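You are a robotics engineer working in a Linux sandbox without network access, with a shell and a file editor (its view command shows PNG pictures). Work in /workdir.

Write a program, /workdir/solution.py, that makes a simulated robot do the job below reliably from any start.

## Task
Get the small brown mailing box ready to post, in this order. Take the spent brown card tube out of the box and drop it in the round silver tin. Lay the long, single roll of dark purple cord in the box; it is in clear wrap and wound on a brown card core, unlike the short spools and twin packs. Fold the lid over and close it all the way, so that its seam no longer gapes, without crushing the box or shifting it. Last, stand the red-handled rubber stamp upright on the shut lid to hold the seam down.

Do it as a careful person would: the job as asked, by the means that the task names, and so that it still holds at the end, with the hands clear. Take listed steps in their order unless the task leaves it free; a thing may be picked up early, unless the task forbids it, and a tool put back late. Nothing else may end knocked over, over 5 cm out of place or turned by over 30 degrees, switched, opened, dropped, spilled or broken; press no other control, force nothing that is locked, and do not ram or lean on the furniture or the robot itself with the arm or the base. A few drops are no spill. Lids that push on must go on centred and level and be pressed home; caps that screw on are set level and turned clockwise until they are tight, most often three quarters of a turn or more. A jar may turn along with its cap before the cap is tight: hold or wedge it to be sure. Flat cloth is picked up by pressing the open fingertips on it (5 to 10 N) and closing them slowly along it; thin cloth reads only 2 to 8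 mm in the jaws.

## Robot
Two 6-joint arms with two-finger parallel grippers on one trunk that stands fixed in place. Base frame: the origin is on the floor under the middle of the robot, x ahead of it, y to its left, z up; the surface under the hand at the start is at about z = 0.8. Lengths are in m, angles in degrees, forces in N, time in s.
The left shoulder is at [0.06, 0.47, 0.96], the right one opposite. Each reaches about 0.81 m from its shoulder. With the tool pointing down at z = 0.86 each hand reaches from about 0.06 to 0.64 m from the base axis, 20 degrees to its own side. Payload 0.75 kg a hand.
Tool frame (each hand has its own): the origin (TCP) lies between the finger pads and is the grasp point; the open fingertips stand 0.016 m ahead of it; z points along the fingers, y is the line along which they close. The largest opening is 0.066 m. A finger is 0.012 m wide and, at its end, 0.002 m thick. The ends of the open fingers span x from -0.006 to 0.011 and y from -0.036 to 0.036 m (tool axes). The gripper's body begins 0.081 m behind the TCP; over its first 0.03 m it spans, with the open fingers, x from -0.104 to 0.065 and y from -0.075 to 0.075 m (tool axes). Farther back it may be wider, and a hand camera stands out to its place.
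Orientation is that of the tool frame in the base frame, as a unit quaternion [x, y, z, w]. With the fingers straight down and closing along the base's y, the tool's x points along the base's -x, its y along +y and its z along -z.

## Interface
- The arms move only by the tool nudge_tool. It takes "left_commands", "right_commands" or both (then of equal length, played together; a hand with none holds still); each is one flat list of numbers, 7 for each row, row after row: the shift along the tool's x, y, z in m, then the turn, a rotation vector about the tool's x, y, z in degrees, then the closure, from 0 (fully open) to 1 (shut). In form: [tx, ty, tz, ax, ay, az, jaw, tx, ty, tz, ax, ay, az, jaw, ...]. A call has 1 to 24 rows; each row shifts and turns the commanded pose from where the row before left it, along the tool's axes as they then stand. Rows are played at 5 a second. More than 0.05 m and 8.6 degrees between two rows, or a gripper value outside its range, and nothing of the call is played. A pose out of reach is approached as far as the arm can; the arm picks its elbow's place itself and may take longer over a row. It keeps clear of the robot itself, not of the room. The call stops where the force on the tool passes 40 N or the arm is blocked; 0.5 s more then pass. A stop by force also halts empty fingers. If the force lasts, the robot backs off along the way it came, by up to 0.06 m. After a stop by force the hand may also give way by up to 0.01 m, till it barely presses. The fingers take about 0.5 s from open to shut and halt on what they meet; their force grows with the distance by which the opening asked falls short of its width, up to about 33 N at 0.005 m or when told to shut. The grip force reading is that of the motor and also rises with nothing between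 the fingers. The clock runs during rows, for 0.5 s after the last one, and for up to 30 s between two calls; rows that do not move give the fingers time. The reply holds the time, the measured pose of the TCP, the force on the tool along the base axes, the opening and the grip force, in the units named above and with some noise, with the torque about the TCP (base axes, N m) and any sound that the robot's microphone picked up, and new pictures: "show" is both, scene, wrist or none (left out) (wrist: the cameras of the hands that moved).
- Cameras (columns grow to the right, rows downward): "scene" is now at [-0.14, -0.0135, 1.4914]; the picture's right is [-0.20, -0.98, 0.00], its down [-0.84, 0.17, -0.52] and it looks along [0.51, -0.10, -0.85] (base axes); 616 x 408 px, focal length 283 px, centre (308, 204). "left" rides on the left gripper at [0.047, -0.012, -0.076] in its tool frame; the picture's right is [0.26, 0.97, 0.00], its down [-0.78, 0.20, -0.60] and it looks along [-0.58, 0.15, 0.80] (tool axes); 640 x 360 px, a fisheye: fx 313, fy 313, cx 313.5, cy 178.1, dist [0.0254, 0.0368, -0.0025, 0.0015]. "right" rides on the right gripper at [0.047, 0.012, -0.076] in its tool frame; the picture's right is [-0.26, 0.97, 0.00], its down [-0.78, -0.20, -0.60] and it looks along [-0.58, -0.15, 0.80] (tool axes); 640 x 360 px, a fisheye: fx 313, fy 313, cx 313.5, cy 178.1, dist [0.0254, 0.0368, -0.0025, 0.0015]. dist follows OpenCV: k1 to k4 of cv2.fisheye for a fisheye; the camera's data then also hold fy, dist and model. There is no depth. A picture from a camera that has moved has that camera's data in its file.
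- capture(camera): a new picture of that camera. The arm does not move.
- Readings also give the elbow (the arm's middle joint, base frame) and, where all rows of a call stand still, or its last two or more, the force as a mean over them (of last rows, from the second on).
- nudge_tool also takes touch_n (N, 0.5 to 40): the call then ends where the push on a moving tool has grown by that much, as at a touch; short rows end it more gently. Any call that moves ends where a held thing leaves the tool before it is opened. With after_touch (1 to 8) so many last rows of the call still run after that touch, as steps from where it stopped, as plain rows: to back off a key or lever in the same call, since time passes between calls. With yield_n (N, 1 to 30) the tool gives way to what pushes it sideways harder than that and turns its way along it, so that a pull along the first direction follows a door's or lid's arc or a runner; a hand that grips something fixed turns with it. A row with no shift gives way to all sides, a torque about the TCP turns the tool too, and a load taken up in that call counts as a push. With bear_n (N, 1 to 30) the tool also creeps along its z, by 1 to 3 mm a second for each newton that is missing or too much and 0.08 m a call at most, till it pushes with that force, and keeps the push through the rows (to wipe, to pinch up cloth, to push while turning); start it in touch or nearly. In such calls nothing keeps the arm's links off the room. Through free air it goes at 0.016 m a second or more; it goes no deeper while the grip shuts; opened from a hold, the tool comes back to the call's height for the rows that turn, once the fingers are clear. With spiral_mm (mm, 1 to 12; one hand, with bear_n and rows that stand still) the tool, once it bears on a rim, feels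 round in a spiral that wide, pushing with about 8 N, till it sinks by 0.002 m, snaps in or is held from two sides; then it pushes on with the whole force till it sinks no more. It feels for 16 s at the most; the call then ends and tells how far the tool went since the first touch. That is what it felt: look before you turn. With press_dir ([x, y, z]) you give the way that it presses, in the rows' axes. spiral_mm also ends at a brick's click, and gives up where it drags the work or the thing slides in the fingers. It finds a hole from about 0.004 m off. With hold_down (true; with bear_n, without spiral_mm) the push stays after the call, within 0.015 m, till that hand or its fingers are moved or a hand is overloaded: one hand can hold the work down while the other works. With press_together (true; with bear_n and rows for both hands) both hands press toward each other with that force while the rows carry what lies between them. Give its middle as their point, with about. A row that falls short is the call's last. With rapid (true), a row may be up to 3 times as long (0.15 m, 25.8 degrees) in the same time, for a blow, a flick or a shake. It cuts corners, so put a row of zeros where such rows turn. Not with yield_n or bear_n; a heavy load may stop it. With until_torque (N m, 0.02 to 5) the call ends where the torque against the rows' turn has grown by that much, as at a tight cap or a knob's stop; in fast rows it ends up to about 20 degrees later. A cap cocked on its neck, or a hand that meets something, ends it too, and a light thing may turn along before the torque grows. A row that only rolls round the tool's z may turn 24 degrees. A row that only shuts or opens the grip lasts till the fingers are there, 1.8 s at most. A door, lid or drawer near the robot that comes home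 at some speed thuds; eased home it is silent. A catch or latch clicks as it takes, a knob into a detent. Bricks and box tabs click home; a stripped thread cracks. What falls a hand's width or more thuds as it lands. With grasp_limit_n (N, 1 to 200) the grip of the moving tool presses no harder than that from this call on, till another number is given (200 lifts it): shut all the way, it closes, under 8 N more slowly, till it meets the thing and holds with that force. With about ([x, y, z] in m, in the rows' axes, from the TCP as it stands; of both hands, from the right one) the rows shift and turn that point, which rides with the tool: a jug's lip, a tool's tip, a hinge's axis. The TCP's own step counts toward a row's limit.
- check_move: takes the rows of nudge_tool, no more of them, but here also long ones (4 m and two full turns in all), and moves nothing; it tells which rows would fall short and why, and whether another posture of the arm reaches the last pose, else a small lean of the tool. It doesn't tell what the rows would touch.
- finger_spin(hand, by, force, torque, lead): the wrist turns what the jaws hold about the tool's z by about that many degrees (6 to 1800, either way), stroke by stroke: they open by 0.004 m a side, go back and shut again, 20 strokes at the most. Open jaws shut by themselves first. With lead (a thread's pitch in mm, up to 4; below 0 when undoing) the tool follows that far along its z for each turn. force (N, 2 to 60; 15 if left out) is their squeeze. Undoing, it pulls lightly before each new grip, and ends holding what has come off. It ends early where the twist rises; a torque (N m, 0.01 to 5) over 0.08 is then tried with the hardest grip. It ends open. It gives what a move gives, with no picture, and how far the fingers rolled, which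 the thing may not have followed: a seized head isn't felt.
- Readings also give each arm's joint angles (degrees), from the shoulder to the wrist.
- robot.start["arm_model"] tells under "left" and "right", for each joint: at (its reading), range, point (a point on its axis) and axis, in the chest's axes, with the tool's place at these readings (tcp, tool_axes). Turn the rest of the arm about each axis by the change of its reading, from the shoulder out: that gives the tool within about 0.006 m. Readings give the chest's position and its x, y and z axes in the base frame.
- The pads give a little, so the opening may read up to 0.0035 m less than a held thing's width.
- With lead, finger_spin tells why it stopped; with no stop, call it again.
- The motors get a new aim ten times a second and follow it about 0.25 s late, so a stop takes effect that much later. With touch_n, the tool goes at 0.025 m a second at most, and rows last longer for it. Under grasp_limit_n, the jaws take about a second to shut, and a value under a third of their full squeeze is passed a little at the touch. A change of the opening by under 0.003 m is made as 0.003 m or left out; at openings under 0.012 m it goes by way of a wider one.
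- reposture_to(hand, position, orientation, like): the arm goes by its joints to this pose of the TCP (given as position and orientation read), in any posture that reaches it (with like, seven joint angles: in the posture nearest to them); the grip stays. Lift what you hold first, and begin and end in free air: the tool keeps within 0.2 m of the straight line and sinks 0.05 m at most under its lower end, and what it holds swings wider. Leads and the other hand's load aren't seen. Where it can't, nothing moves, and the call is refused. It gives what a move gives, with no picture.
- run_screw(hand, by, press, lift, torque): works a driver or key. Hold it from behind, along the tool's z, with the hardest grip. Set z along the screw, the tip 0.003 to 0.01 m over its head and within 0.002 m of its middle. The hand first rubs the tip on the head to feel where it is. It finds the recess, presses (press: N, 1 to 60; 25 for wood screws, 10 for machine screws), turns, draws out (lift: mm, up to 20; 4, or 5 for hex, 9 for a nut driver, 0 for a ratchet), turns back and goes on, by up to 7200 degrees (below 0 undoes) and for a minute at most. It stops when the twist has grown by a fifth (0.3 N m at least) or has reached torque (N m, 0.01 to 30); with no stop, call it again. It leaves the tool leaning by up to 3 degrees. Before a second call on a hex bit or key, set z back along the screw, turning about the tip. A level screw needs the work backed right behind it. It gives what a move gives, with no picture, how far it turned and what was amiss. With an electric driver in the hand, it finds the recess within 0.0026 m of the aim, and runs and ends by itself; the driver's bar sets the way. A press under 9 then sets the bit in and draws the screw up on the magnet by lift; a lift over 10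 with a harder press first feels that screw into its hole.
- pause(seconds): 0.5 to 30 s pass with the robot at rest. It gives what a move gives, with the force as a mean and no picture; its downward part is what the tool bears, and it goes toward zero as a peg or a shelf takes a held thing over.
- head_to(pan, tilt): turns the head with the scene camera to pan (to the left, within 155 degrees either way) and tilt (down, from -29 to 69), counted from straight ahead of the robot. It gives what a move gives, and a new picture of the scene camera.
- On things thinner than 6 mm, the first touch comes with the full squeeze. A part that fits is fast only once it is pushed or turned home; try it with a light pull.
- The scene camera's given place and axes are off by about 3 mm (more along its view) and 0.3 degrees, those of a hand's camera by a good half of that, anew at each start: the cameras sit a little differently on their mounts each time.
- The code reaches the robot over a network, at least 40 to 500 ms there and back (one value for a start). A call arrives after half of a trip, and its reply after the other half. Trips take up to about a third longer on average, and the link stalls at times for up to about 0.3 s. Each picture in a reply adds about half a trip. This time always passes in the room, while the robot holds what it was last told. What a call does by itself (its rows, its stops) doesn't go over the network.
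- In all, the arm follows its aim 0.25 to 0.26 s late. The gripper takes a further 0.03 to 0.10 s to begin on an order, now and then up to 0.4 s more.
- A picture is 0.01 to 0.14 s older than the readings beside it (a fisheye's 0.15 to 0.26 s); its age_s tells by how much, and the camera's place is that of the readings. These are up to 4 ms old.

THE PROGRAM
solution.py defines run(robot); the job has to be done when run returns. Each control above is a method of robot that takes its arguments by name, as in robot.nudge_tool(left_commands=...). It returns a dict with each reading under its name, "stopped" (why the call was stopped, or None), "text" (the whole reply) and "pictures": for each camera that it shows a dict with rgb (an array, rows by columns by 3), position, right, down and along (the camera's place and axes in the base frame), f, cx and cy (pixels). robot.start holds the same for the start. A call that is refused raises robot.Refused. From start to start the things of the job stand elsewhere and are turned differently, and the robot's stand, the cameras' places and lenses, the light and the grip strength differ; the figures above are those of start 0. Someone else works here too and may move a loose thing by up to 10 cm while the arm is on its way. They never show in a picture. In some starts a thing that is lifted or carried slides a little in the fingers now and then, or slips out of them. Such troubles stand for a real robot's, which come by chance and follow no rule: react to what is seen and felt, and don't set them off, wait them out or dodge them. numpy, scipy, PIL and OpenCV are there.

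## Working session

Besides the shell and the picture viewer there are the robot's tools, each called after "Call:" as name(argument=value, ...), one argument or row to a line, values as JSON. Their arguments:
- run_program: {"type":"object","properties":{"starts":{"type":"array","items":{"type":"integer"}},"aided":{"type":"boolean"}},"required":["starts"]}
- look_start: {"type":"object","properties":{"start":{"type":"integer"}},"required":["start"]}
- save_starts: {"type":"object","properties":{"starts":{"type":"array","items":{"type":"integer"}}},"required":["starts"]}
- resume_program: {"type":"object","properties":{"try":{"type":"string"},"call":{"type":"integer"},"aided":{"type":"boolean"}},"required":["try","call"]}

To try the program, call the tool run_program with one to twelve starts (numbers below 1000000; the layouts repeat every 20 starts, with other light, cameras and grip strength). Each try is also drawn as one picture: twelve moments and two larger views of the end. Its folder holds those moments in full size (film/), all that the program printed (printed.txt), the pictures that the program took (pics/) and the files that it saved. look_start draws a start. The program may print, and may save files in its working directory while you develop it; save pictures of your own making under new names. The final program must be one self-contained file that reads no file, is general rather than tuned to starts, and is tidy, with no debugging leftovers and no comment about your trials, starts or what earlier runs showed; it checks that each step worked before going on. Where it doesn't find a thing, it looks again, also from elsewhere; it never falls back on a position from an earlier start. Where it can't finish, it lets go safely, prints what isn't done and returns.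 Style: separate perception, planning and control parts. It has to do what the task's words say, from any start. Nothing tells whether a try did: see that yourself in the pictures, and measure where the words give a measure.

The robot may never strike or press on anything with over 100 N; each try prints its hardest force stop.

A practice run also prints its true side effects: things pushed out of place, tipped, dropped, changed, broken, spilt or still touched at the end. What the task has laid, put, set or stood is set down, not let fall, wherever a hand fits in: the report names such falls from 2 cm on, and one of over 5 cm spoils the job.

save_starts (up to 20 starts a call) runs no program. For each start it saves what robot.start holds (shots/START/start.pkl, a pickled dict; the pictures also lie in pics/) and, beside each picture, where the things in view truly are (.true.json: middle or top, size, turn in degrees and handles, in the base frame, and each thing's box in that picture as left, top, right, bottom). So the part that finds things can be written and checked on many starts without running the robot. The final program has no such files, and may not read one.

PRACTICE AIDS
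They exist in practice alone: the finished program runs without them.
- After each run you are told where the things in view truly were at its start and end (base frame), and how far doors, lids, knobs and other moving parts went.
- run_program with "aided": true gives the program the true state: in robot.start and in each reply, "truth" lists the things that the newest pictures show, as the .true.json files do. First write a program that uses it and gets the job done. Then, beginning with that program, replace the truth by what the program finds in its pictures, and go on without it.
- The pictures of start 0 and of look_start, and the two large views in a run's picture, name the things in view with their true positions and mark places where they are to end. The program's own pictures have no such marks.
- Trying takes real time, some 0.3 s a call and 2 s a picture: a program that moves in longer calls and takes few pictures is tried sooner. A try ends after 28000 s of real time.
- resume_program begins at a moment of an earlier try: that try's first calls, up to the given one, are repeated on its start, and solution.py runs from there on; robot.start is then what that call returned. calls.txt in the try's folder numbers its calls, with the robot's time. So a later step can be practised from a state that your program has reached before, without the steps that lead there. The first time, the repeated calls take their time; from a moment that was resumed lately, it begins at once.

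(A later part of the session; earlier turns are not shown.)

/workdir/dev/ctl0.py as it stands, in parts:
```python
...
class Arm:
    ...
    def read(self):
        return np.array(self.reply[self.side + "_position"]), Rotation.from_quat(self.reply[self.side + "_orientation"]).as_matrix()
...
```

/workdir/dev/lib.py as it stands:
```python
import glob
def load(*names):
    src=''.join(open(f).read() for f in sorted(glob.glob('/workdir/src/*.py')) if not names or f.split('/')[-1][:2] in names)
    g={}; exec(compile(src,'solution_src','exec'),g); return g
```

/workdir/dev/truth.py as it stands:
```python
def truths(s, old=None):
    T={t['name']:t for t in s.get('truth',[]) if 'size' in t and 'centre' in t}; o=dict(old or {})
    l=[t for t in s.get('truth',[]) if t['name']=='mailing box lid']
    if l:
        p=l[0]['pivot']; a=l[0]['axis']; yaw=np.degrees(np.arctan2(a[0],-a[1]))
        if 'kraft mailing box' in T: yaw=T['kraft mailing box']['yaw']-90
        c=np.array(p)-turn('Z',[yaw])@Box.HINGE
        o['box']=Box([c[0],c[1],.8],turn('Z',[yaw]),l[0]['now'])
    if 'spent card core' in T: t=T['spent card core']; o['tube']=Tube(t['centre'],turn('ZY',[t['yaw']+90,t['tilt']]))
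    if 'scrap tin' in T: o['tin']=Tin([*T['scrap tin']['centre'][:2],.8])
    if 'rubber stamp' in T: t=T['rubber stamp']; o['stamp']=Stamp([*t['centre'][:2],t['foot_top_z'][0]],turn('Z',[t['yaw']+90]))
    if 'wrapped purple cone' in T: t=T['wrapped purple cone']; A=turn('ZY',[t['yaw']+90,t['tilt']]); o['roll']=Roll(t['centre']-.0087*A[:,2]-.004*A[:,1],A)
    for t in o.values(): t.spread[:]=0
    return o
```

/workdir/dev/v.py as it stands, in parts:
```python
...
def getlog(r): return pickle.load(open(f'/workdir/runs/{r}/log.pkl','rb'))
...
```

```bash
cd /workdir/dev; cat > n13.py <<'EOF'
from v import *
import glob,re,os
for d in sorted(glob.glob('/workdir/runs/0[3-9]*_start*')):
    if not os.path.exists(d+'/out.txt') or not os.path.exists(d+'/log.pkl') or '/046_' in d or '/049_' in d: continue
    L=open(d+'/out.txt').read().splitlines(); flat=None; out=[]; log=None
    for k,l in enumerate(L):
        if 'read_label' in l: flat='Roll^' in l.split('=>')[1]
        m=re.match(r' *(\d+) grip (\w+) 0 28',l)
        if m and flat is not None:
            log=log or getlog(d.split('/')[-1]); i=int(m.group(1)); s=m.group(2)
            w=[log[i][s+'_width']]
            for j in range(i+1,len(log)):
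                c=log[j]['call'][1].get(s+'_commands')
                if c is not None and c[6]<0.99: break
                w.append(log[j][s+'_width'])
            nxt=next((x.split()[1] for x in L[k:] if re.match(r' *\d+ (put|set_down|note_slip|tip_over) ',x) and 'False' not in x),'')
            out.append('%s%.0f>%.0f>%.0f:%s'%('^' if flat else '?',w[0]*1e3,w[min(2,len(w)-1)]*1e3,w[-1]*1e3,nxt[:4]))
    if len(out)>1 or any(o[0]=='?' for o in out): print(d.split('/')[-1],' '.join(out),'OK' if 'ready' in L[-1] else 'x')
EOF
python3 n13.py
```

```text
041_start198 ^42>41>0:note ?29>28>29:put ?28>28>28:put ^39>39>39:put OK
043_start164 ^34>34>30:set_ ^40>40>34:put x
043_start167 ^36>36>34:set_ ?29>29>29:put ?41>40>40:put x
043_start185 ?40>40>39:put x
043_start198 ^38>38>36:set_ ?42>42>41:put x
044_start202 ^43>0>0:note ?39>39>39:put ?45>45>45:put OK
044_start210 ?44>44>44:put OK
045_start216 ^38>29>29:set_ ^38>31>31:set_ ^38>31>29:set_ ^41>41>38:put ?44>0>0:note ^38>31>31:set_ OK
045_start219 ^43>43>40:set_ ^40>40>40:put OK
045_start220 ^42>42>0:note ?44>44>44:put OK
045_start222 ?31>32>31:put ^41>0>0:note ^44>44>44:put OK
047_start222 ?0>0>0:put ?31>31>31:put ?30>30>30:put ?30>30>30:put ?30>30>30:put ?30>30>30:put ?40>30>30:put OK
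050_start222 ?31>31>30:put ^43>43>43:put OK
051_start232 ^40>30>30:set_ ^44>44>44:put OK
051_start233 ^43>43>43:put ?46>46>46:set_ OK
053_start236 ?43>43>43:put OK
053_start237 ^43>42>42:put ?41>41>41:set_ OK
053_start255 ^43>43>39:set_ ?40>31>30:put OK
```

```bash
cd /workdir; wc -l src/*.py; awk 'length>120' src/*.py | head; cat dev/mk.sh; ls runs | tail -5
```

```text
  117 src/00_head.py
  294 src/10_things.py
  257 src/20_see.py
  119 src/30_find.py
  386 src/40_plan.py
  163 src/50_control.py
  428 src/60_job.py
 1764 total
#!/bin/bash
# mk.sh [extras] -> traced solution.py ; mk.sh final -> clean
cd /workdir
if [ "$1" = final ]; then cat src/*.py > solution.py; else cat src/*.py dev/trace.py "$@" dev/rec.py > solution.py; fi
python3 -m py_compile solution.py && wc -l solution.py
053_start243
053_start244
053_start245
053_start246
053_start255
```

```bash
cd /workdir; cat src/00_head.py src/10_things.py src/20_see.py
```

```text
"""Pack a mailing box: card tube into the tin, cord roll into the box, lid shut, stamp on top.

Perception fits the outlines of the things' shapes to the pictures, which also gives the error
of each hand's pose readings. Planning picks poses and routes that are in reach and clear of the
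things. Control plays them on the soft arms. The job ties these together and checks every step.
Lengths are in metres and angles in degrees; a pose is a pair (position, rotation matrix).
"""
import copy
import functools
import itertools
from collections import namedtuple

import cv2
import numpy as np
from scipy.optimize import least_squares
from scipy.spatial.transform import Rotation

# ======================================================================== geometry

TABLE = 0.8
WORK_AREA = np.array([[0.17, -0.55], [0.58, 0.55]])
STOCK_LINE = 0.515    # beyond this x, the bench is heaped with other spools and packs
UP = np.array([0.0, 0.0, 1.0])


def rotation(vector):
    return cv2.Rodrigues(np.radians(vector, dtype=float))[0]


def turn(axes, angles):
    """Turns about the named axes, each as the turns before it have left it."""
    return functools.reduce(np.matmul, [rotation([angle * (axis == name) for name in "XYZ"])
                                        for axis, angle in zip(axes, angles)])


def rotation_vector(matrix):
    return Rotation.from_matrix(matrix).as_rotvec(degrees=True)


def unit(vectors):
    return vectors / (np.linalg.norm(vectors, axis=-1, keepdims=True) + 1e-12)


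def bearing(vector):
    return np.degrees(np.arctan2(vector[1], vector[0]))


def swing(start, end):
    """The least rotation that takes one direction to another, or an array of such."""
    angle = np.arccos((start * end).sum(-1, keepdims=True).clip(-1, 1))
    return Rotation.from_rotvec(unit(np.cross(start, end)) * angle).as_matrix()


def degrees_between(axes, other):
    return np.linalg.norm(rotation_vector(axes.T @ other))


def attitude(yaw, lean=0.0, side=0.0):
    """Tool axes with the fingers down, then tipped ahead by lean and to the left by side."""
    return turn("ZYX", [yaw, -lean, side]) @ np.diag([-1.0, 1.0, -1.0])


def moved(pose, shift):
    return pose[0] + shift, pose[1]


def placed(pose, points):
    return pose[0] + np.asarray(points) @ pose[1].T


def inverse(pose):
    return -pose[0] @ pose[1], pose[1].T


def chained(outer, inner):
    """The pose of what has the inner pose in the frame of the outer one."""
    return placed(outer, inner[0]), outer[1] @ inner[1]


def between(start, end, step, degrees):
    """Poses on the straight way to end, at most step and degrees apart; start is left out."""
    shift, twist = end[0] - start[0], rotation_vector(start[1].T @ end[1])
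    count = int(max(1, np.ceil(np.linalg.norm(shift) / step), np.ceil(np.linalg.norm(twist) / degrees)))
    return [(start[0] + shift * k / count, start[1] @ rotation(twist * k / count)) for k in range(1, count + 1)]


def thinned(poses, step, degrees):
    """As few of the closely spaced poses as keeps them at most step and degrees apart; the first is left out."""
    kept = poses[:1]
    for pose, following in zip(poses[1:], poses[2:]):
        if len(between(kept[-1], following, step, degrees)) > 1:
            kept.append(pose)
    return kept[1:] + poses[-1:]


def cuboid(xs, ys, zs):
    return np.array(list(itertools.product(xs, ys, zs)), float)


def edge_points(corners, count):
    """Points on the lines between all pairs of corners."""
    return np.concatenate([np.linspace(a, b, count) for a, b in itertools.combinations(corners, 2)])


def grid(reach, step):
    """Offsets on a square grid, up to reach from its middle."""
    line = np.arange(-(reach // step), reach // step + 1) * step
    points = np.stack(np.meshgrid(line, line), -1).reshape(-1, 2)
    return points[np.linalg.norm(points, axis=1) <= reach + step / 2]


def lathe(profile, count=32):
    """Points of a body of revolution about z, from (radius, height) pairs."""
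    angles = np.linspace(0, 2 * np.pi, count, endpoint=False)
    return np.array([[r * np.cos(a), r * np.sin(a), z] for r, z in profile for a in angles])


# ======================================================================== the things

# A tone is a weighted sum of the logarithms of red, green and blue. It is higher inside a part
# than around it, by about 1 across a clear edge, whatever the exposure and the colour cast.
KRAFT = np.array([0.9, 0.0, -1.0]) / 0.3
DEEP_BROWN = np.array([0.75, 0.0, -1.0]) / 0.3
RED = np.array([1.0, -1.0, 0.0]) / 0.7
DARK = np.array([-1.0, -1.0, -1.0]) / 2.0
DARK_PURPLE = np.array([-0.72, -0.72, 0.65]) / 0.45
BLUE = np.array([0.0, -1.0, 1.0]) / 0.33
MAGENTA = np.array([1.0, -2.0, 1.0]) / 0.33
STEEL = np.array([-1.0, 0.0, 0.85]) / 0.25
SHADE = np.array([-1.0, -1.0, -1.0]) / 0.7

# A convex part: its corner points, its tone, and the thing's other parts that hide its outline.
# A flat one shows only from the side that it faces.
Part = namedtuple("Part", "points tone hidden_by faces", defaults=((), None))
# A cuboid between two opposite corners, which are given in the frame of its pose.
Block = namedtuple("Block", "pose low high")


def block_corners(block):
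    return placed(block.pose, cuboid(*zip(block.low, block.high)))


def ledge(front, right, low, high):
    """A block on the bench that reaches from that x and y on, between two heights over its top."""
    return Block((TABLE * UP, np.eye(3)), (front, right, low), (1, 1, high))


def lying(height, yaws, spin=0.0, dip=0.0):
    """Stances with the thing's z level or dipping, one for each yaw."""
    return [(height, turn("ZYZ", [yaw, 90 + dip, spin])) for yaw in yaws]


class Thing:
    """A known shape. Its state is its position and a rotation vector that is added to its axes;
    spread tells how far off each of these numbers may be."""

    NAME, PARTS = "", ()
    STANCES = ()          # the ways in which it can rest: the height of its origin, and its axes
    PERCHES = ()          # and those in which it needs a wall to rest on or against
    SPREAD = (0.01, 0.01, 0.0005, 0.5, 0.5, 15)     # of its state, once it is roughly found
    STEP = 0.004          # the spacing of the places at which it is looked for
    HUES = ()             # tones that its first part must show against what lies around it
    GRAIN = 0.0           # finer detail than this only disturbs the fit of its outline

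    def __init__(self, position=np.zeros(3), axes=np.eye(3)):
        self.state, self.axes = np.r_[position, 0.0, 0.0, 0.0], axes
        self.spread = np.zeros(6)

    def at(self, position, axes):
        """A copy in another pose."""
        other = copy.deepcopy(self)
        other.state[:6], other.axes = np.r_[position, 0.0, 0.0, 0.0], axes
        return other

    def pose(self, state=None):
        state = self.state if state is None else state
        return state[:3].copy(), rotation(state[3:6]) @ self.axes

    def corners(self, state=None):
        pose = self.pose(state)
        return [placed(pose, part.points) for part in self.PARTS]

    def middle(self):
        corners = np.concatenate(self.corners())
        return (corners.min(0) + corners.max(0)) / 2

    def blocks(self):
        """Blocks that hold all of the thing's matter."""
        return [Block(self.pose(), part.points.min(0), part.points.max(0)) for part in self.PARTS
                if part.faces is None]


class Box(Thing):
    """Its x runs from the hinge to the seam; the lid's angle is a seventh number of its state."""

    NAME, STEP, SPREAD = "mailing box", 0.008, Thing.SPREAD + (10,)
    DEPTH, WIDTH, HEIGHT, FLOOR, WALL = 0.104, 0.14, 0.042, 0.004, 0.003
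    HINGE = np.array([-DEPTH / 2, 0.0, HEIGHT + 0.001])
    PARTS = (Part(cuboid((-DEPTH / 2, DEPTH / 2), (-WIDTH / 2, WIDTH / 2), (0, HEIGHT)), KRAFT, (1, 2)),
             Part(cuboid((0, 0.1075), (-WIDTH / 2, WIDTH / 2), (-0.001, 0.001)), KRAFT, (0, 2)),
             Part(cuboid((0.1055, 0.1075), (-0.059, 0.059), (-0.02, 0)), KRAFT, (0, 1)))
    STANCES = [(0.0, turn("Z", [yaw])) for yaw in range(-84, 85, 12)]

    def __init__(self, position=np.zeros(3), axes=np.eye(3), angle=110.0):
        super().__init__(position, axes)
        self.state, self.spread = np.r_[self.state, angle], np.zeros(7)

    @property
    def angle(self):
        return self.state[6]

    def opened(self, angle):
        return Box(*self.pose(), angle)

    def lid(self, state=None):
        """The lid's frame: at the hinge, x along the lid and z out of its top."""
        state = self.state if state is None else state
        return chained(self.pose(state), (self.HINGE, rotation([0, -state[6], 0])))

    def corners(self, state=None):
        frames = self.pose(state), self.lid(state), self.lid(state)
        return [placed(frame, part.points) for frame, part in zip(frames, self.PARTS)]

    def middle(self):
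        return placed(self.pose(), UP * self.HEIGHT / 2)

    def inset(self, points):
        """How far inside the walls the points lie, seen from above."""
        local = abs(placed(inverse(self.pose()), points))
        return np.minimum(self.DEPTH / 2 - local[..., 0], self.WIDTH / 2 - local[..., 1]) - self.WALL

    def blocks(self):
        x, y, z, wall = self.DEPTH / 2, self.WIDTH / 2, self.HEIGHT, self.WALL
        walls = [((-x, -y, 0), (wall - x, y, z)), ((x - wall, -y, 0), (x, y, z)),
                 ((-x, -y, 0), (x, wall - y, z)), ((-x, y - wall, 0), (x, y, z))]
        return ([Block(self.pose(), *ends) for ends in walls]
                + [Block(self.lid(), part.points.min(0), part.points.max(0)) for part in self.PARTS[1:]])


class Tin(Thing):
    NAME, RADIUS, HEIGHT, FLOOR = "tin", 0.036, 0.05, 0.004
    PARTS = (Part(lathe([(RADIUS - 0.001, HEIGHT)]), STEEL),
             Part(lathe([(RADIUS, 0), (RADIUS, HEIGHT)]), SHADE))
    STANCES, SPREAD = [(0.0, np.eye(3))], (0.01, 0.01, 0.0005, 0, 0, 0)

    def inset(self, points):
        return self.RADIUS - 0.002 - np.linalg.norm(points[..., :2] - self.state[:2], axis=-1)

    def blocks(self):
        return [Block((self.state[:3], turn("Z", [angle])), (self.RADIUS - 0.002, -0.01, 0),
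                      (self.RADIUS, 0.01, self.HEIGHT)) for angle in range(0, 360, 30)]


class Portable(Thing):
    """A thing that is round about its z where the fingers take it."""

    SPINE, BALL = (), 0.0115          # the middles and the radius of balls that fill it
    OPENINGS = (0.0, 0.0)   # of the fingers as they come to it: in the open, and by a wall
    SQUEEZE = 0.0         # in newtons
    WIDTH = 0.0           # what the opening reads with it in the fingers
    WIDTHS = (0.0, 0.0)   # and the least and the most that it may read
    SLACK = 0.012         # how much the fingers open to let go of it
    SKEW = 4.0            # how far the fingers may have to turn it as they close
    GRIPS = cuboid([0], [0], (0, 0.006, 0.011))     # how far along, beside and short of its handle they may close
    LEAN = -10            # of the hand that looks for it on the bench
    PITCHES = (0, -15, 15, -35, 35)   # turns in the fingers that are tried when it is looked at there
    flat = True           # False while it may lie on edge

    def handle(self):
        """Where to take it, in its own frame."""
        return np.zeros(3)

    def centre(self):
        """The point that then comes to lie midway between the fingers."""
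        return self.handle()

    def balls(self):
        return placed(self.pose(), self.SPINE)

    def stops(self):
        """Stances in which it may be put down on the way: its first one, and its present one turned round."""
        position, axes = self.pose()
        height = position[2] - np.concatenate(self.corners())[:, 2].min()
        return self.STANCES[:1] + [(height, turn("Z", [yaw]) @ axes) for yaw in (0, 70, -70) if abs(axes[2, 2]) < 0.5]


class Tube(Portable):
    NAME, RADIUS, LENGTH = "card tube", 0.0115, 0.042
    PARTS = (Part(lathe([(RADIUS, -LENGTH / 2), (RADIUS, LENGTH / 2)]), DEEP_BROWN),
             Part(lathe([(RADIUS - 0.002, LENGTH / 2)]), SHADE, faces=UP),
             Part(lathe([(RADIUS - 0.002, -LENGTH / 2)]), SHADE, faces=-UP))
    STANCES = [(LENGTH / 2, np.eye(3))] + lying(RADIUS, range(0, 180, 20))
    PERCHES = lying(0.021, range(0, 360, 24), dip=35) + lying(0.0238, range(0, 360, 30), dip=60)
    SPINE = np.outer([-0.0095, 0, 0.0095], UP)
    OPENINGS, SQUEEZE, WIDTH, WIDTHS = (0.048, 0.038), 6.0, 0.023, (0.012, 0.03)

    @property
    def SKEW(self):
        return 4.0 + 21.0 * abs(self.pose()[1][2, 2])

    def handle(self):
        return UP * 0.012 * self.pose()[1][2, 2]


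class Roll(Portable):
    """Its wrap is longer at one end, and has a stiff fin that would keep the lid open if it stood up.

    It is known to lie flat if its label shows on top. Its x is then up, its y points to the fin,
    and its z to the label's end, where the wrap is shorter.
    """

    NAME, RADIUS, LENGTH, GRAIN = "roll of cord", 0.0152, 0.086, 0.0014
    PARTS = (Part(lathe([(0.011, -LENGTH / 2), (RADIUS, -0.037), (RADIUS, 0.037), (0.011, LENGTH / 2)]),
                  DARK_PURPLE),)
    HUES = (BLUE, MAGENTA)
    STANCES = lying(RADIUS, range(0, 180, 12))
    PERCHES = (lying(0.021, range(0, 180, 12)) + lying(RADIUS + Box.HEIGHT - Box.FLOOR / 2, range(0, 180, 12))
               + lying(0.033, range(0, 360, 12), dip=-23) + lying(0.04, range(0, 360, 12), dip=-35)
               + lying(0.043, range(0, 360, 12), dip=-46))
    SPINE = np.outer(np.linspace(-0.038, 0.038, 17), UP)
    WRAP = np.array([0.018, 0.018, 0.054])
    OPENINGS, SQUEEZE, WIDTH, WIDTHS, SLACK = (0.066, 0.054), 28.0, 0.043, (0.02, 0.052), 0.007
    GRIPS = cuboid((0, -0.018, 0.018, -0.03, 0.03), (0, -0.007, 0.007, -0.013, 0.013), (0.005, 0.009))
    PITCHES = ()          # from so close, the glare on the wrap hides its ends
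    FIN, TAIL = np.array([0, 0.013, 0]), np.array([0, 0, -0.011])     # how far the wrap reaches and is shifted
    ON_EDGE = 0.034       # if the fingers close further on it, the fin isn't between them
    LABEL = cuboid([RADIUS], np.arange(-0.003, 0.007, 0.001), np.arange(0.014, 0.029, 0.001))
    flat = False

    def handle(self):
        return self.flat * self.FIN / 6      # one finger is to meet the fin first, and to raise it off the bench

    def centre(self):
        return self.flat * self.FIN / 2

    def blocks(self):
        return [Block(self.pose(), self.flat * self.TAIL - self.WRAP, self.flat * (self.TAIL + self.FIN) + self.WRAP)]


class Stamp(Portable):
    NAME = "stamp"
    PARTS = (Part(lathe([(0.0065, 0.0395), (0.0136, 0.062), (0.0137, 0.065), (0.0101, 0.0764), (0.004, 0.078)]),
                  RED, (1,)),
             Part(lathe([(0.0087, 0.024), (0.0085, 0.03), (0.0065, 0.0395)]), RED, (0,)),
             Part(cuboid((-0.0145, 0.0145), (-0.03, 0.03), (0.002, 0.0235)), DARK, (0, 1)))
    HUES = (RED * 1.5,)
    STANCES = ([(0.0, turn("Z", [yaw])) for yaw in range(0, 180, 15)]
               + lying(0.0145, range(0, 360, 15)) + lying(0.032, range(0, 360, 15), 90, 12))
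< truncated lines 349-378 >
...""
        if not isinstance(thing, Portable):
            return True
        balls, axis = thing.balls(), thing.pose()[1][:, 2]
        gaps, further = (self.wall_gaps(balls + step * axis) - thing.BALL for step in (0, 0.002))
        propped = (gaps < 0.01) & (abs(further - gaps) > 0.0005)      # a wall that runs alongside bears nothing
        borne = propped | (balls[:, 2] - self.floor(balls, type(thing)) - thing.BALL < 0.01)
        reach = (balls - balls.mean(0))[borne, :2] @ axis[:2]
        return gaps.min() > -0.003 and (reach < 0.003).any() and (reach > -0.003).any()

    def opening(self, thing):
        """How wide the fingers are to be open as they come to the thing."""
        return thing.OPENINGS[int(self.wall_gaps(placed(thing.pose(), thing.handle())) < 0.055)]

    def wall_gaps(self, points):
        """How far the points are from the walls of the box and the tin."""
        gaps = np.full(np.shape(points)[:-1], np.inf)
        for container in self.others(Tube, Roll, Stamp):
            aside, above = abs(container.inset(points) + 0.0015) - 0.0015, points[..., 2] - TABLE - container.HEIGHT
            gaps = np.minimum(gaps, np.hypot(aside.clip(0), above.clip(0)))
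        return gaps

    def floor(self, points, kind):
        """The height at which a thing of that kind would come to rest under each point."""
        heights = np.full(np.shape(points)[:-1], TABLE)
        if issubclass(kind, Portable):
            if Box in self:
                top = Box.FLOOR if self[Box].angle > 30 else Box.HEIGHT + 0.002
                heights = np.where(self[Box].inset(points) > 0, TABLE + top, heights)
            if Tin in self:
                heights = np.where(self[Tin].inset(points) > 0, TABLE + Tin.FLOOR, heights)
        return heights


# ======================================================================== perception

BLADE = np.array([[x, y, z] for x, thick, z in ((-0.002, 0.002, 0.017), (0.007, 0.002, 0.017),
                                                (-0.012, 0.022, -0.06), (0.023, 0.022, -0.04)) for y in (0, thick)])
ROOT = cuboid((-0.006, 0.028), (0, 0.023), (-0.08, -0.046))


def finger_points(width):
    """Points all over each convex piece of the two fingers, in the tool frame."""
    return [(edge_points(corners, 5) + [0, width / 2, 0]) * [1, sign, 1]
            for corners in (BLADE, ROOT) for sign in (1, -1)]


def screened(eye, points, blocks):
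    """Whether one of the blocks stands between the eye and each point."""
    hidden = np.zeros(len(points), bool)
    for pose, low, high in blocks:
        start, rays = placed(inverse(pose), eye), (points - eye) @ pose[1] + 1e-12
        near, far = (low - start) / rays, (high - start) / rays
        enter, leave = np.minimum(near, far).max(1), np.maximum(near, far).min(1)
        hidden |= (0 < enter) & (enter < leave) & (enter < 0.98)
    return hidden


class View:
    """A picture, its camera, and the blocks that hide things in it.

    error (a rotation vector and a shift) has to be added to the camera's given pose; spread
    tells how far off each of its numbers may be.
    """

    def __init__(self, picture):
        self.colour = cv2.GaussianBlur(picture["rgb"].astype(np.float32), (0, 0), 0.7)
        self.logs = np.log(self.colour + 8)
        self.axes = Rotation.from_matrix(np.array([picture[k] for k in ("right", "down", "along")]).T).as_matrix()
        self.position = np.array(picture["position"], float)
        self.focal, self.centre = picture["f"], np.array([picture["cx"], picture["cy"]]) - 0.5
        self.fisheye = picture.get("dist")
        self.error, self.spread, self.screens = np.zeros(6), np.zeros(6), []
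        self.open = np.zeros(self.logs.shape[:2], np.uint8)
        self.open[3:-3, 3:-3] = 1

    def camera(self, error=None):
        error = self.error if error is None else error
        return self.position + error[3:], rotation(error[:3]) @ self.axes

    def doubts(self, error):
        """What speaks against an error beyond its spread, as residuals."""
        return []

    def project(self, points, error=None):
        position, axes = self.camera(error)
        local = (points - position) @ axes
        if self.fisheye is None:
            return self.centre + self.focal * local[..., :2] / np.maximum(local[..., 2:], 1e-3)
        radius = np.linalg.norm(local[..., :2], axis=-1, keepdims=True) + 1e-12
        angle = np.arctan2(radius, local[..., 2:])
        bend = 1 + sum(k * np.minimum(angle, 1.5) ** (2 * i + 2) for i, k in enumerate(self.fisheye))
        return self.centre + self.focal * angle * bend * local[..., :2] / radius

    def suited_to(self, thing, others=()):
        """A copy that is no finer than the thing's grain, and in which the others hide what is behind them."""
        view = copy.copy(self)
        view.screens = [block for other in others for block in other.blocks()]
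        scale = np.linalg.norm(thing.middle() - self.camera()[0]) / max(self.focal * thing.GRAIN, 1e-9)
        if scale < 1:
            colour, unhidden = (cv2.resize(image.astype(np.float32), None, None, scale, scale, cv2.INTER_AREA)
                                for image in (self.colour, self.open))
            view.colour, view.open = cv2.GaussianBlur(colour, (0, 0), 0.7), np.uint8(unhidden > 0.99)
            view.logs = np.log(view.colour + 8)
            view.focal, view.centre = self.focal * scale, (self.centre + 0.5) * scale - 0.5
        return view

    def pixels_per_metre(self, point):
        return self.focal / np.linalg.norm(point - self.camera()[0])

    def hull(self, points):
        return cv2.convexHull(np.round(self.project(points)).clip(-5000, 5000).astype(np.int32))

    def hide(self, points, margin):
        """Leave out the part of the picture that a convex body covers."""
        cv2.fillConvexPoly(self.open, self.hull(points), 0)
        cv2.polylines(self.open, [self.hull(points)], True, 0, 2 * margin)

    @staticmethod
    def sample(image, pixels):
        """The image's values at an array of pixel places."""
        count = pixels.size // 2
        rows = np.resize(pixels.astype(np.float32), (count // 256 + 1, 256, 2))
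        values = cv2.remap(image, rows, None, cv2.INTER_LINEAR, borderMode=cv2.BORDER_REPLICATE)
        return values.reshape(-1, *image.shape[2:])[:count].reshape(pixels.shape[:-1] + image.shape[2:])

    def sees(self, pixels):
        return self.sample(self.open, pixels) > 0


class HandView(View):
    """A picture of a hand's camera; its error is what has to be added to the six joint readings."""

    def __init__(self, picture, kinematics, reading, offsets, width):
        super().__init__(picture)
        self.picture, self.kinematics, self.joints = picture, kinematics, kinematics.joints(reading)
        self.mount = chained(inverse(reading), (self.position, self.axes))
        self.error, self.height = offsets.copy(), reading[0][2]
        for points in finger_points(width):
            self.hide(placed(self.tool(), points), 9)

    def tool(self, error=None):
        return self.kinematics.pose(self.joints + (self.error if error is None else error))

    def camera(self, error=None):
        return chained(self.tool(error), self.mount)

    def doubts(self, error):
        """A picture tells the hand's height poorly, while its reading is nearly right."""
        return [(self.tool(error)[0][2] - self.height) / 0.002]

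    def from_tool(self):
        """The same picture, with the tool's frame in place of the base frame."""
        view = View(self.picture)
        (view.position, view.axes), view.open = self.mount, self.open
        return view


class Outline:
    """Points along a thing's outline in a view, each tied to two corners of its shape."""

    def __init__(self, view, thing, spacing=3.0):
        self.thing = thing
        eye, axes = view.camera()
        corners = thing.corners()
        ahead = unit(unit(np.concatenate(corners) - eye).mean(0))
        across = unit(np.cross(ahead, axes[:, 1]))
        frame = np.array([across, np.cross(ahead, across), ahead]).T

        def flatten(points):
            local = (points - eye) @ frame
            return (local[:, :2] / np.maximum(local[:, 2:], 1e-3) * view.focal).astype(np.float32)

        flats = [flatten(points) for points in corners]
        hulls = [cv2.convexHull(flat, returnPoints=False).ravel() for flat in flats]
        pieces, offset = [], 0
        for index, (part, points, hull) in enumerate(zip(thing.PARTS, corners, hulls)):
            a, b = hull, np.roll(hull, -1)
            pixels = view.project(points).clip(-1000, 2000)
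            ends = np.r_[0, np.cumsum(np.linalg.norm(pixels[b] - pixels[a], axis=1) + 1e-6)]
            count = int(ends[-1] / spacing) + 3
            places = (np.arange(count) + 0.5) * ends[-1] / count
            edge = np.searchsorted(ends, places) - 1
            a, b, along = a[edge], b[edge], (places - ends[edge]) / np.diff(ends)[edge]
            outward = unit(flats[index][b] - flats[index][a])[:, ::-1] * [1, -1]
            flat = flatten(points[a] + along[:, None] * (points[b] - points[a])) + 2 * outward
            shown = np.full(count, part.faces is None or thing.pose()[1] @ part.faces @ ahead < -0.25)
            for other in part.hidden_by:
                ring = flats[other][hulls[other]]
                shown &= [cv2.pointPolygonTest(ring, point, False) < 0 for point in flat.tolist()]
            pieces.append((offset + a[shown], offset + b[shown], along[shown, None], np.full(shown.sum(), index)))
            offset += len(points)
        self.first, self.second, self.share, self.parts = map(np.concatenate, zip(*pieces))
        self.tones = np.array([part.tone for part in thing.PARTS], np.float32)[self.parts]
        points = self.points()
        self.pixels, self.clear = view.project(points), ~screened(eye, points, view.screens)
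        self.normals = unit(view.project(self.points(slide=0.01)) - self.pixels)[:, ::-1] * [1, -1]

    def points(self, state=None, slide=0.0):
        corners = np.concatenate(self.thing.corners(state))
        return corners[self.first] + (self.share + slide) * (corners[self.second] - corners[self.first])

    def scores(self, view, shifts, gap):
        """The mean fall of the tone across the outline, for each shift of it in the picture."""
        pixels = self.pixels + shifts[:, None]
        inner, outer = pixels - gap * self.normals, pixels + gap * self.normals
        falls = np.einsum("snc,nc->sn", view.sample(view.logs, inner) - view.sample(view.logs, outer), self.tones)
        return (np.clip(falls, -0.3, 1) * (view.sees(inner) & view.sees(outer) & self.clear)).mean(1)

    def find_edges(self, view, reach):
        """For each point: how far out along its normal the picture has the edge, and how clearly."""
        offsets = np.arange(-reach - 3, reach + 3.01, 0.5)
        pixels = self.pixels[:, None] + offsets[:, None] * self.normals[:, None]
        tone = np.einsum("nkc,nc->nk", view.sample(view.logs, pixels), self.tones)
        shown = view.sees(pixels) & self.clear[:, None]
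        falls = ((tone[:, :-6] - tone[:, 6:]) * (shown[:, :-6] & shown[:, 6:]))[:, 3:-3]
        best = (np.sqrt(falls.clip(0)) * np.exp(-0.5 * (offsets[6:-6] / (reach + 1)) ** 2)).argmax(1)
        rows = np.arange(len(best))[:, None]
        colour = view.sample(view.colour, pixels)[rows, best[:, None] + np.arange(2, 11)]
        slopes = np.einsum("nkc,nc->nk", np.diff(colour, axis=1), colour[:, -1] - colour[:, 0]).clip(0) ** 2
        middle = (slopes * np.arange(-1.75, 2, 0.5)).sum(1) / (slopes.sum(1) + 1e-9)
        return offsets[best + 6] + middle, falls[rows[:, 0], best].clip(0, 1)


def softened(gaps, softness):
    """Residuals whose squares add up to the Cauchy loss, so that stray edges count for little."""
    return np.sign(gaps) * softness * np.sqrt(np.log1p((gaps / softness) ** 2))


class Fit:
    """Moves a thing and a view's camera, each within its spread, till outline and picture agree."""

    def __init__(self, view, thing):
        self.view, self.thing = view, thing
        self.priors = np.r_[view.error, thing.state]

    def adjust(self, outline, targets, weights, softness):
        spreads = np.r_[self.view.spread, self.thing.spread]
        free = spreads > 0

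        def unpack(numbers):
            values = self.priors.copy()
            values[free] += numbers * spreads[free]
            return values[:6], values[6:]

        def misfit(numbers):
            error, state = unpack(numbers)
            gaps = ((self.view.project(outline.points(state), error) - targets) * outline.normals).sum(1)
            return np.r_[weights * softened(gaps, softness), numbers, self.view.doubts(error)]

        now = (np.r_[self.view.error, self.thing.state] - self.priors)[free] / spreads[free]
        self.view.error, self.thing.state = unpack(least_squares(misfit, now, max_nfev=12).x)

    def slide(self, reach):
        """Slide the whole outline, by up to reach at the thing, to where the picture shows it best."""
        outline = Outline(self.view, self.thing, 5.0)
        reach *= self.view.pixels_per_metre(self.thing.middle())
        step = max(1.0, reach / 12)
        shifts = grid(reach, step)
        targets = outline.pixels + shifts[outline.scores(self.view, shifts, 1 + step).argmax()]
        self.adjust(outline, targets, 0.3 * self.view.sees(targets), 10.0)

    def refine(self):
        """Pull the outline to the edges within an ever smaller reach; returns its support."""
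        widest = np.clip(0.007 * self.view.pixels_per_metre(self.thing.middle()), 3, 10)
        for reach in np.round(np.geomspace(widest, 2, 5)):
            outline = Outline(self.view, self.thing)
            offsets, clearness = outline.find_edges(self.view, reach)
            weights = 2.5 * clearness * (clearness > 0.15) / np.sqrt(max(clearness.sum(), 20) / 20)
            self.adjust(outline, outline.pixels + offsets[:, None] * outline.normals, weights, reach / 4)
        return support(self.view, self.thing)


def exposure(view, thing):
    """The share of the outline of the thing's first part that nothing hides."""
    outline = Outline(view, thing)
    return np.mean((view.sees(outline.pixels) & outline.clear)[outline.parts == 0])


def support(view, thing):
    """The share of the visible outline that has an edge, with no part outweighing the others."""
    outline = Outline(view, thing)
    shown = view.sees(outline.pixels) & outline.clear
    slack = np.clip(0.0008 * view.pixels_per_metre(thing.middle()), 1.5, 3)
    offsets, clearness = outline.find_edges(view, int(slack) + 1)
    counts = np.bincount(outline.parts)[outline.parts]
    weights = np.minimum(1, 0.25 * len(counts) / counts)
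    met = (clearness > 0.25) & (abs(offsets) < slack) & shown
    return weights @ met / max(weights @ shown, 0.35 * weights.sum())
```

```bash
cd /workdir; sed -n 228,265p src/10_things.py; cat src/30_find.py
```

```text
             Part(cuboid((-0.0145, 0.0145), (-0.03, 0.03), (0.002, 0.0235)), DARK, (0, 1)))
    HUES = (RED * 1.5,)
    STANCES = ([(0.0, turn("Z", [yaw])) for yaw in range(0, 180, 15)]
               + lying(0.0145, range(0, 360, 15)) + lying(0.032, range(0, 360, 15), 90, 12))
    SPINE = np.r_[cuboid([0], (-0.018, 0.018), [0.012]), np.outer(np.arange(0.012, 0.07, 0.009), UP)]
    OPENINGS, SQUEEZE, WIDTH, WIDTHS, SLACK, LEAN = (0.066, 0.05), 20.0, 0.026, (0.008, 0.033), 0.032, 15
    GRIPS = cuboid([0], (0, -0.011, 0.011), (0, 0.006, 0.011))

    def handle(self):
        return UP * 0.063


class Bench(dict):
    """The things, each under its class, as they were last seen."""

    # The top, which a fingertip may come close to, and the raised stock at the back of the bench.
    FIXTURES = [ledge(0, -1, -1, -0.008), ledge(0.57, -0.03, 0.06, 0.155), ledge(0.61, -0.03, 0.06, 0.22),
                ledge(0.67, -1, 0, 0.22)]
    # What a hand that is on its way keeps clear of besides: the top itself and the loose stock on it.
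    STOCK = [ledge(0, -1, -1, 0.003), ledge(STOCK_LINE, -1, 0, 0.04)]

    def others(self, *kinds):
        return [thing for kind, thing in self.items() if kind not in kinds]

    def blocks(self, *left_out):
        return self.FIXTURES + [block for thing in self.others(*left_out) for block in thing.blocks()]

    def holder(self, point):
        """The kind of container that the point is in or close to, if any."""
        kind = max((Tin, Box), key=lambda kind: self[kind].inset(point))
        return kind if self[kind].inset(point) > -0.04 else None

    def admits(self, thing):
        """Whether the thing could rest where it is: borne on both sides of its middle, and in no wall."""
        if not isinstance(thing, Portable):
            return True
        balls, axis = thing.balls(), thing.pose()[1][:, 2]
        gaps, further = (self.wall_gaps(balls + step * axis) - thing.BALL for step in (0, 0.002))
# How sure the sighting is (from 0 to 1), the thing as seen, and the view's error that goes with it.
Sighting = namedtuple("Sighting", "rating thing error")


def likeness(view, thing):
    """How well, from 0 to 1, the thing's hues show within its outline and stay within it."""
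    if not thing.HUES:
        return 1.0
    outside = np.ones_like(view.open)
    cv2.fillConvexPoly(outside, view.hull(np.concatenate(thing.corners())), 0)
    gaps = cv2.distanceTransform(outside, cv2.DIST_L2, 3) / view.pixels_per_metre(thing.middle())
    inner, outer = (view.logs[zone & (view.open > 0)] for zone in (gaps < 0.001, (0.003 < gaps) & (gaps < 0.022)))
    if min(len(inner), len(outer)) < 10:
        return 0.0
    around = np.median(outer[outer.sum(1) >= np.median(outer.sum(1))], axis=0)
    inner, outer = (((logs - around) @ np.transpose(thing.HUES)).min(1).clip(0, 1) for logs in (inner, outer))
    kept, spilt = (inner > 0.75).sum(), (outer > 0.75).sum()
    return np.percentile(inner, 85) * kept / (kept + 2 * spilt + 1)


def likely_poses(view, bench, thing, places, stances):
    """Yield the thing in distinct poses, on the places and in the stances, the best scoring first."""
    eye, axes = view.camera()
    places = places[(unit(places - eye) @ axes[:, 2] > 0.5) & view.sees(view.project(places + 0.015 * UP))]
    size = 0.22 * (eye[2] - TABLE)
    cells = np.unique(np.round(places / [size, size, 0.01]), axis=0, return_inverse=True)[1].ravel()
    rated = []
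    for group in (places[cells == cell] for cell in np.unique(cells)):
        middle = group.mean(0)
        step = thing.STEP * view.pixels_per_metre(middle)
        for height, axes in stances:
            trial = thing.at(middle + height * UP, axes)
            shifts = view.project(trial.middle() + group - middle) - view.project(trial.middle())
            scores = Outline(view, trial, 2 * step).scores(view, shifts, 0.7 + 0.8 * step)
            rated.append((scores.max(), trial.at(group[scores.argmax()] + height * UP, axes)))
    best = []
    for _, trial in sorted(rated, key=lambda rating: -rating[0]):
        if bench.admits(trial) and all(np.linalg.norm(trial.middle() - other.middle()) > 0.015
                                       or abs(trial.axes[:, 2] @ other.axes[:, 2]) < 0.93 for other in best):
            best.append(trial)
            yield trial


def best_sighting(sightings):
    return max(sightings, key=lambda sighting: sighting.rating, default=Sighting(0.0, None, None))


def find(view, bench, kind, centre, reach):
    """Search the view for a thing of that kind up to reach from centre."""
    thing = bench.get(kind) or kind(centre)
    view = view.suited_to(thing, bench.others(kind))
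    places = np.insert(grid(reach, kind.STEP) + centre[:2], 2, TABLE, axis=1)
    places = places[(WORK_AREA[0] < places[:, :2]).all(1) & (places[:, :2] < WORK_AREA[1]).all(1)]
    places[:, 2] = bench.floor(places, kind)
    by_walls = places[bench.wall_gaps(places) < 0.035]
    trials = [(trial, perched) for perched, options in enumerate(((places, kind.STANCES), (by_walls, kind.PERCHES)))
              for trial in itertools.islice(likely_poses(view, bench, thing, *options), 7)]
    settled = kind in bench and not issubclass(kind, Portable)
    if settled:
        trials.append((thing.at(*thing.pose()), False))
    error, sightings = view.error, []
    for trial, perched in trials:
        view.error, trial.spread = error, np.array(kind.SPREAD)
        trial.spread[2:5] += perched * np.array([0.002, 4, 4])
        rating = Fit(view, trial).refine() * likeness(view, trial) * bench.admits(trial)
        rating *= min(1, 0.2 + 1.3 * exposure(view, trial))
        x, y, z = trial.middle()
        away = np.hypot(x - centre[0], y - centre[1])
        surprise = (0.3 * away + settled * min(8 * away, 0.07) + 4 * max(0, x - STOCK_LINE)
                    + 0.05 * abs(trial.axes[2, 2] - thing.axes[2, 2]) + perched * 3 * (z - TABLE - 0.01))
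        sightings.append(Sighting(rating - surprise, trial, view.error))
    return best_sighting(sightings)


def align(view, bench, kind, reach, rolls=(0,)):
    """Find the hand's error from a thing that is taken to be in its place.

    The thing may seem to lie up to reach off, and the hand may be rolled by any of rolls.
    """
    view = view.suited_to(bench[kind], bench.others(kind))
    error, sightings = view.error, []
    for roll in rolls:
        view.error, trial = error, copy.deepcopy(bench[kind])
        trial.spread = np.array([0.001, 0.001, 0, 0, 0, 1, 8])[:len(trial.state)]
        fit = Fit(view, trial)
        view.error = error + np.eye(6)[5] * roll
        fit.slide(reach)
        sightings.append(Sighting(fit.refine(), trial, view.error))
    return best_sighting(sightings)


def read_label(view, roll):
    """The roll, which is known to lie flat if the label makes the top of one end brighter than the other."""
    position, axis = roll.pose()[0], roll.pose()[1][:, 2]
    for end, shift in itertools.product((axis, -axis), (0, 0.005, 0.01)):
        side = unit(np.cross(end, UP))
        roll = roll.at(position, np.c_[np.cross(side, end), side, end])
        pixels = view.project(placed(moved(roll.pose(), shift * end), [Roll.LABEL, Roll.LABEL * [1, 1, -1]]))
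        label, cord = view.sample(view.logs, pixels)[..., 1]
        roll.flat = bool(view.sees(pixels).mean() > 0.9 and np.percentile(label, 40) - np.median(cord) > 0.43)
        if roll.flat:
            break
    return roll


def find_in_hand(view, load):
    """Fit the load, whose pose is given in the tool frame, to its hand's view; it may or may not have slid."""
    view, sightings = view.from_tool().suited_to(load), []
    for pitch, (shift, freedom) in itertools.product(load.PITCHES, ((0, 0.25), (0, 1), (-0.015, 1), (0.015, 1))):
        trial = load.at(*chained((np.array([shift, 0, 0]), rotation([0, pitch, 0])), load.pose()))
        trial.spread = np.array([0.008 * freedom, 0.002, 0.004, 2, 6 * freedom, 4])
        fit = Fit(view, trial)
        fit.slide(0.006 * freedom)
        rating = fit.refine() * likeness(view, trial)
        surprise = degrees_between(trial.pose()[1], load.pose()[1]) / 300
        sightings.append(Sighting(rating - surprise - 4 * np.linalg.norm(trial.middle() - load.middle()), trial, None))
    return best_sighting(sightings)
```

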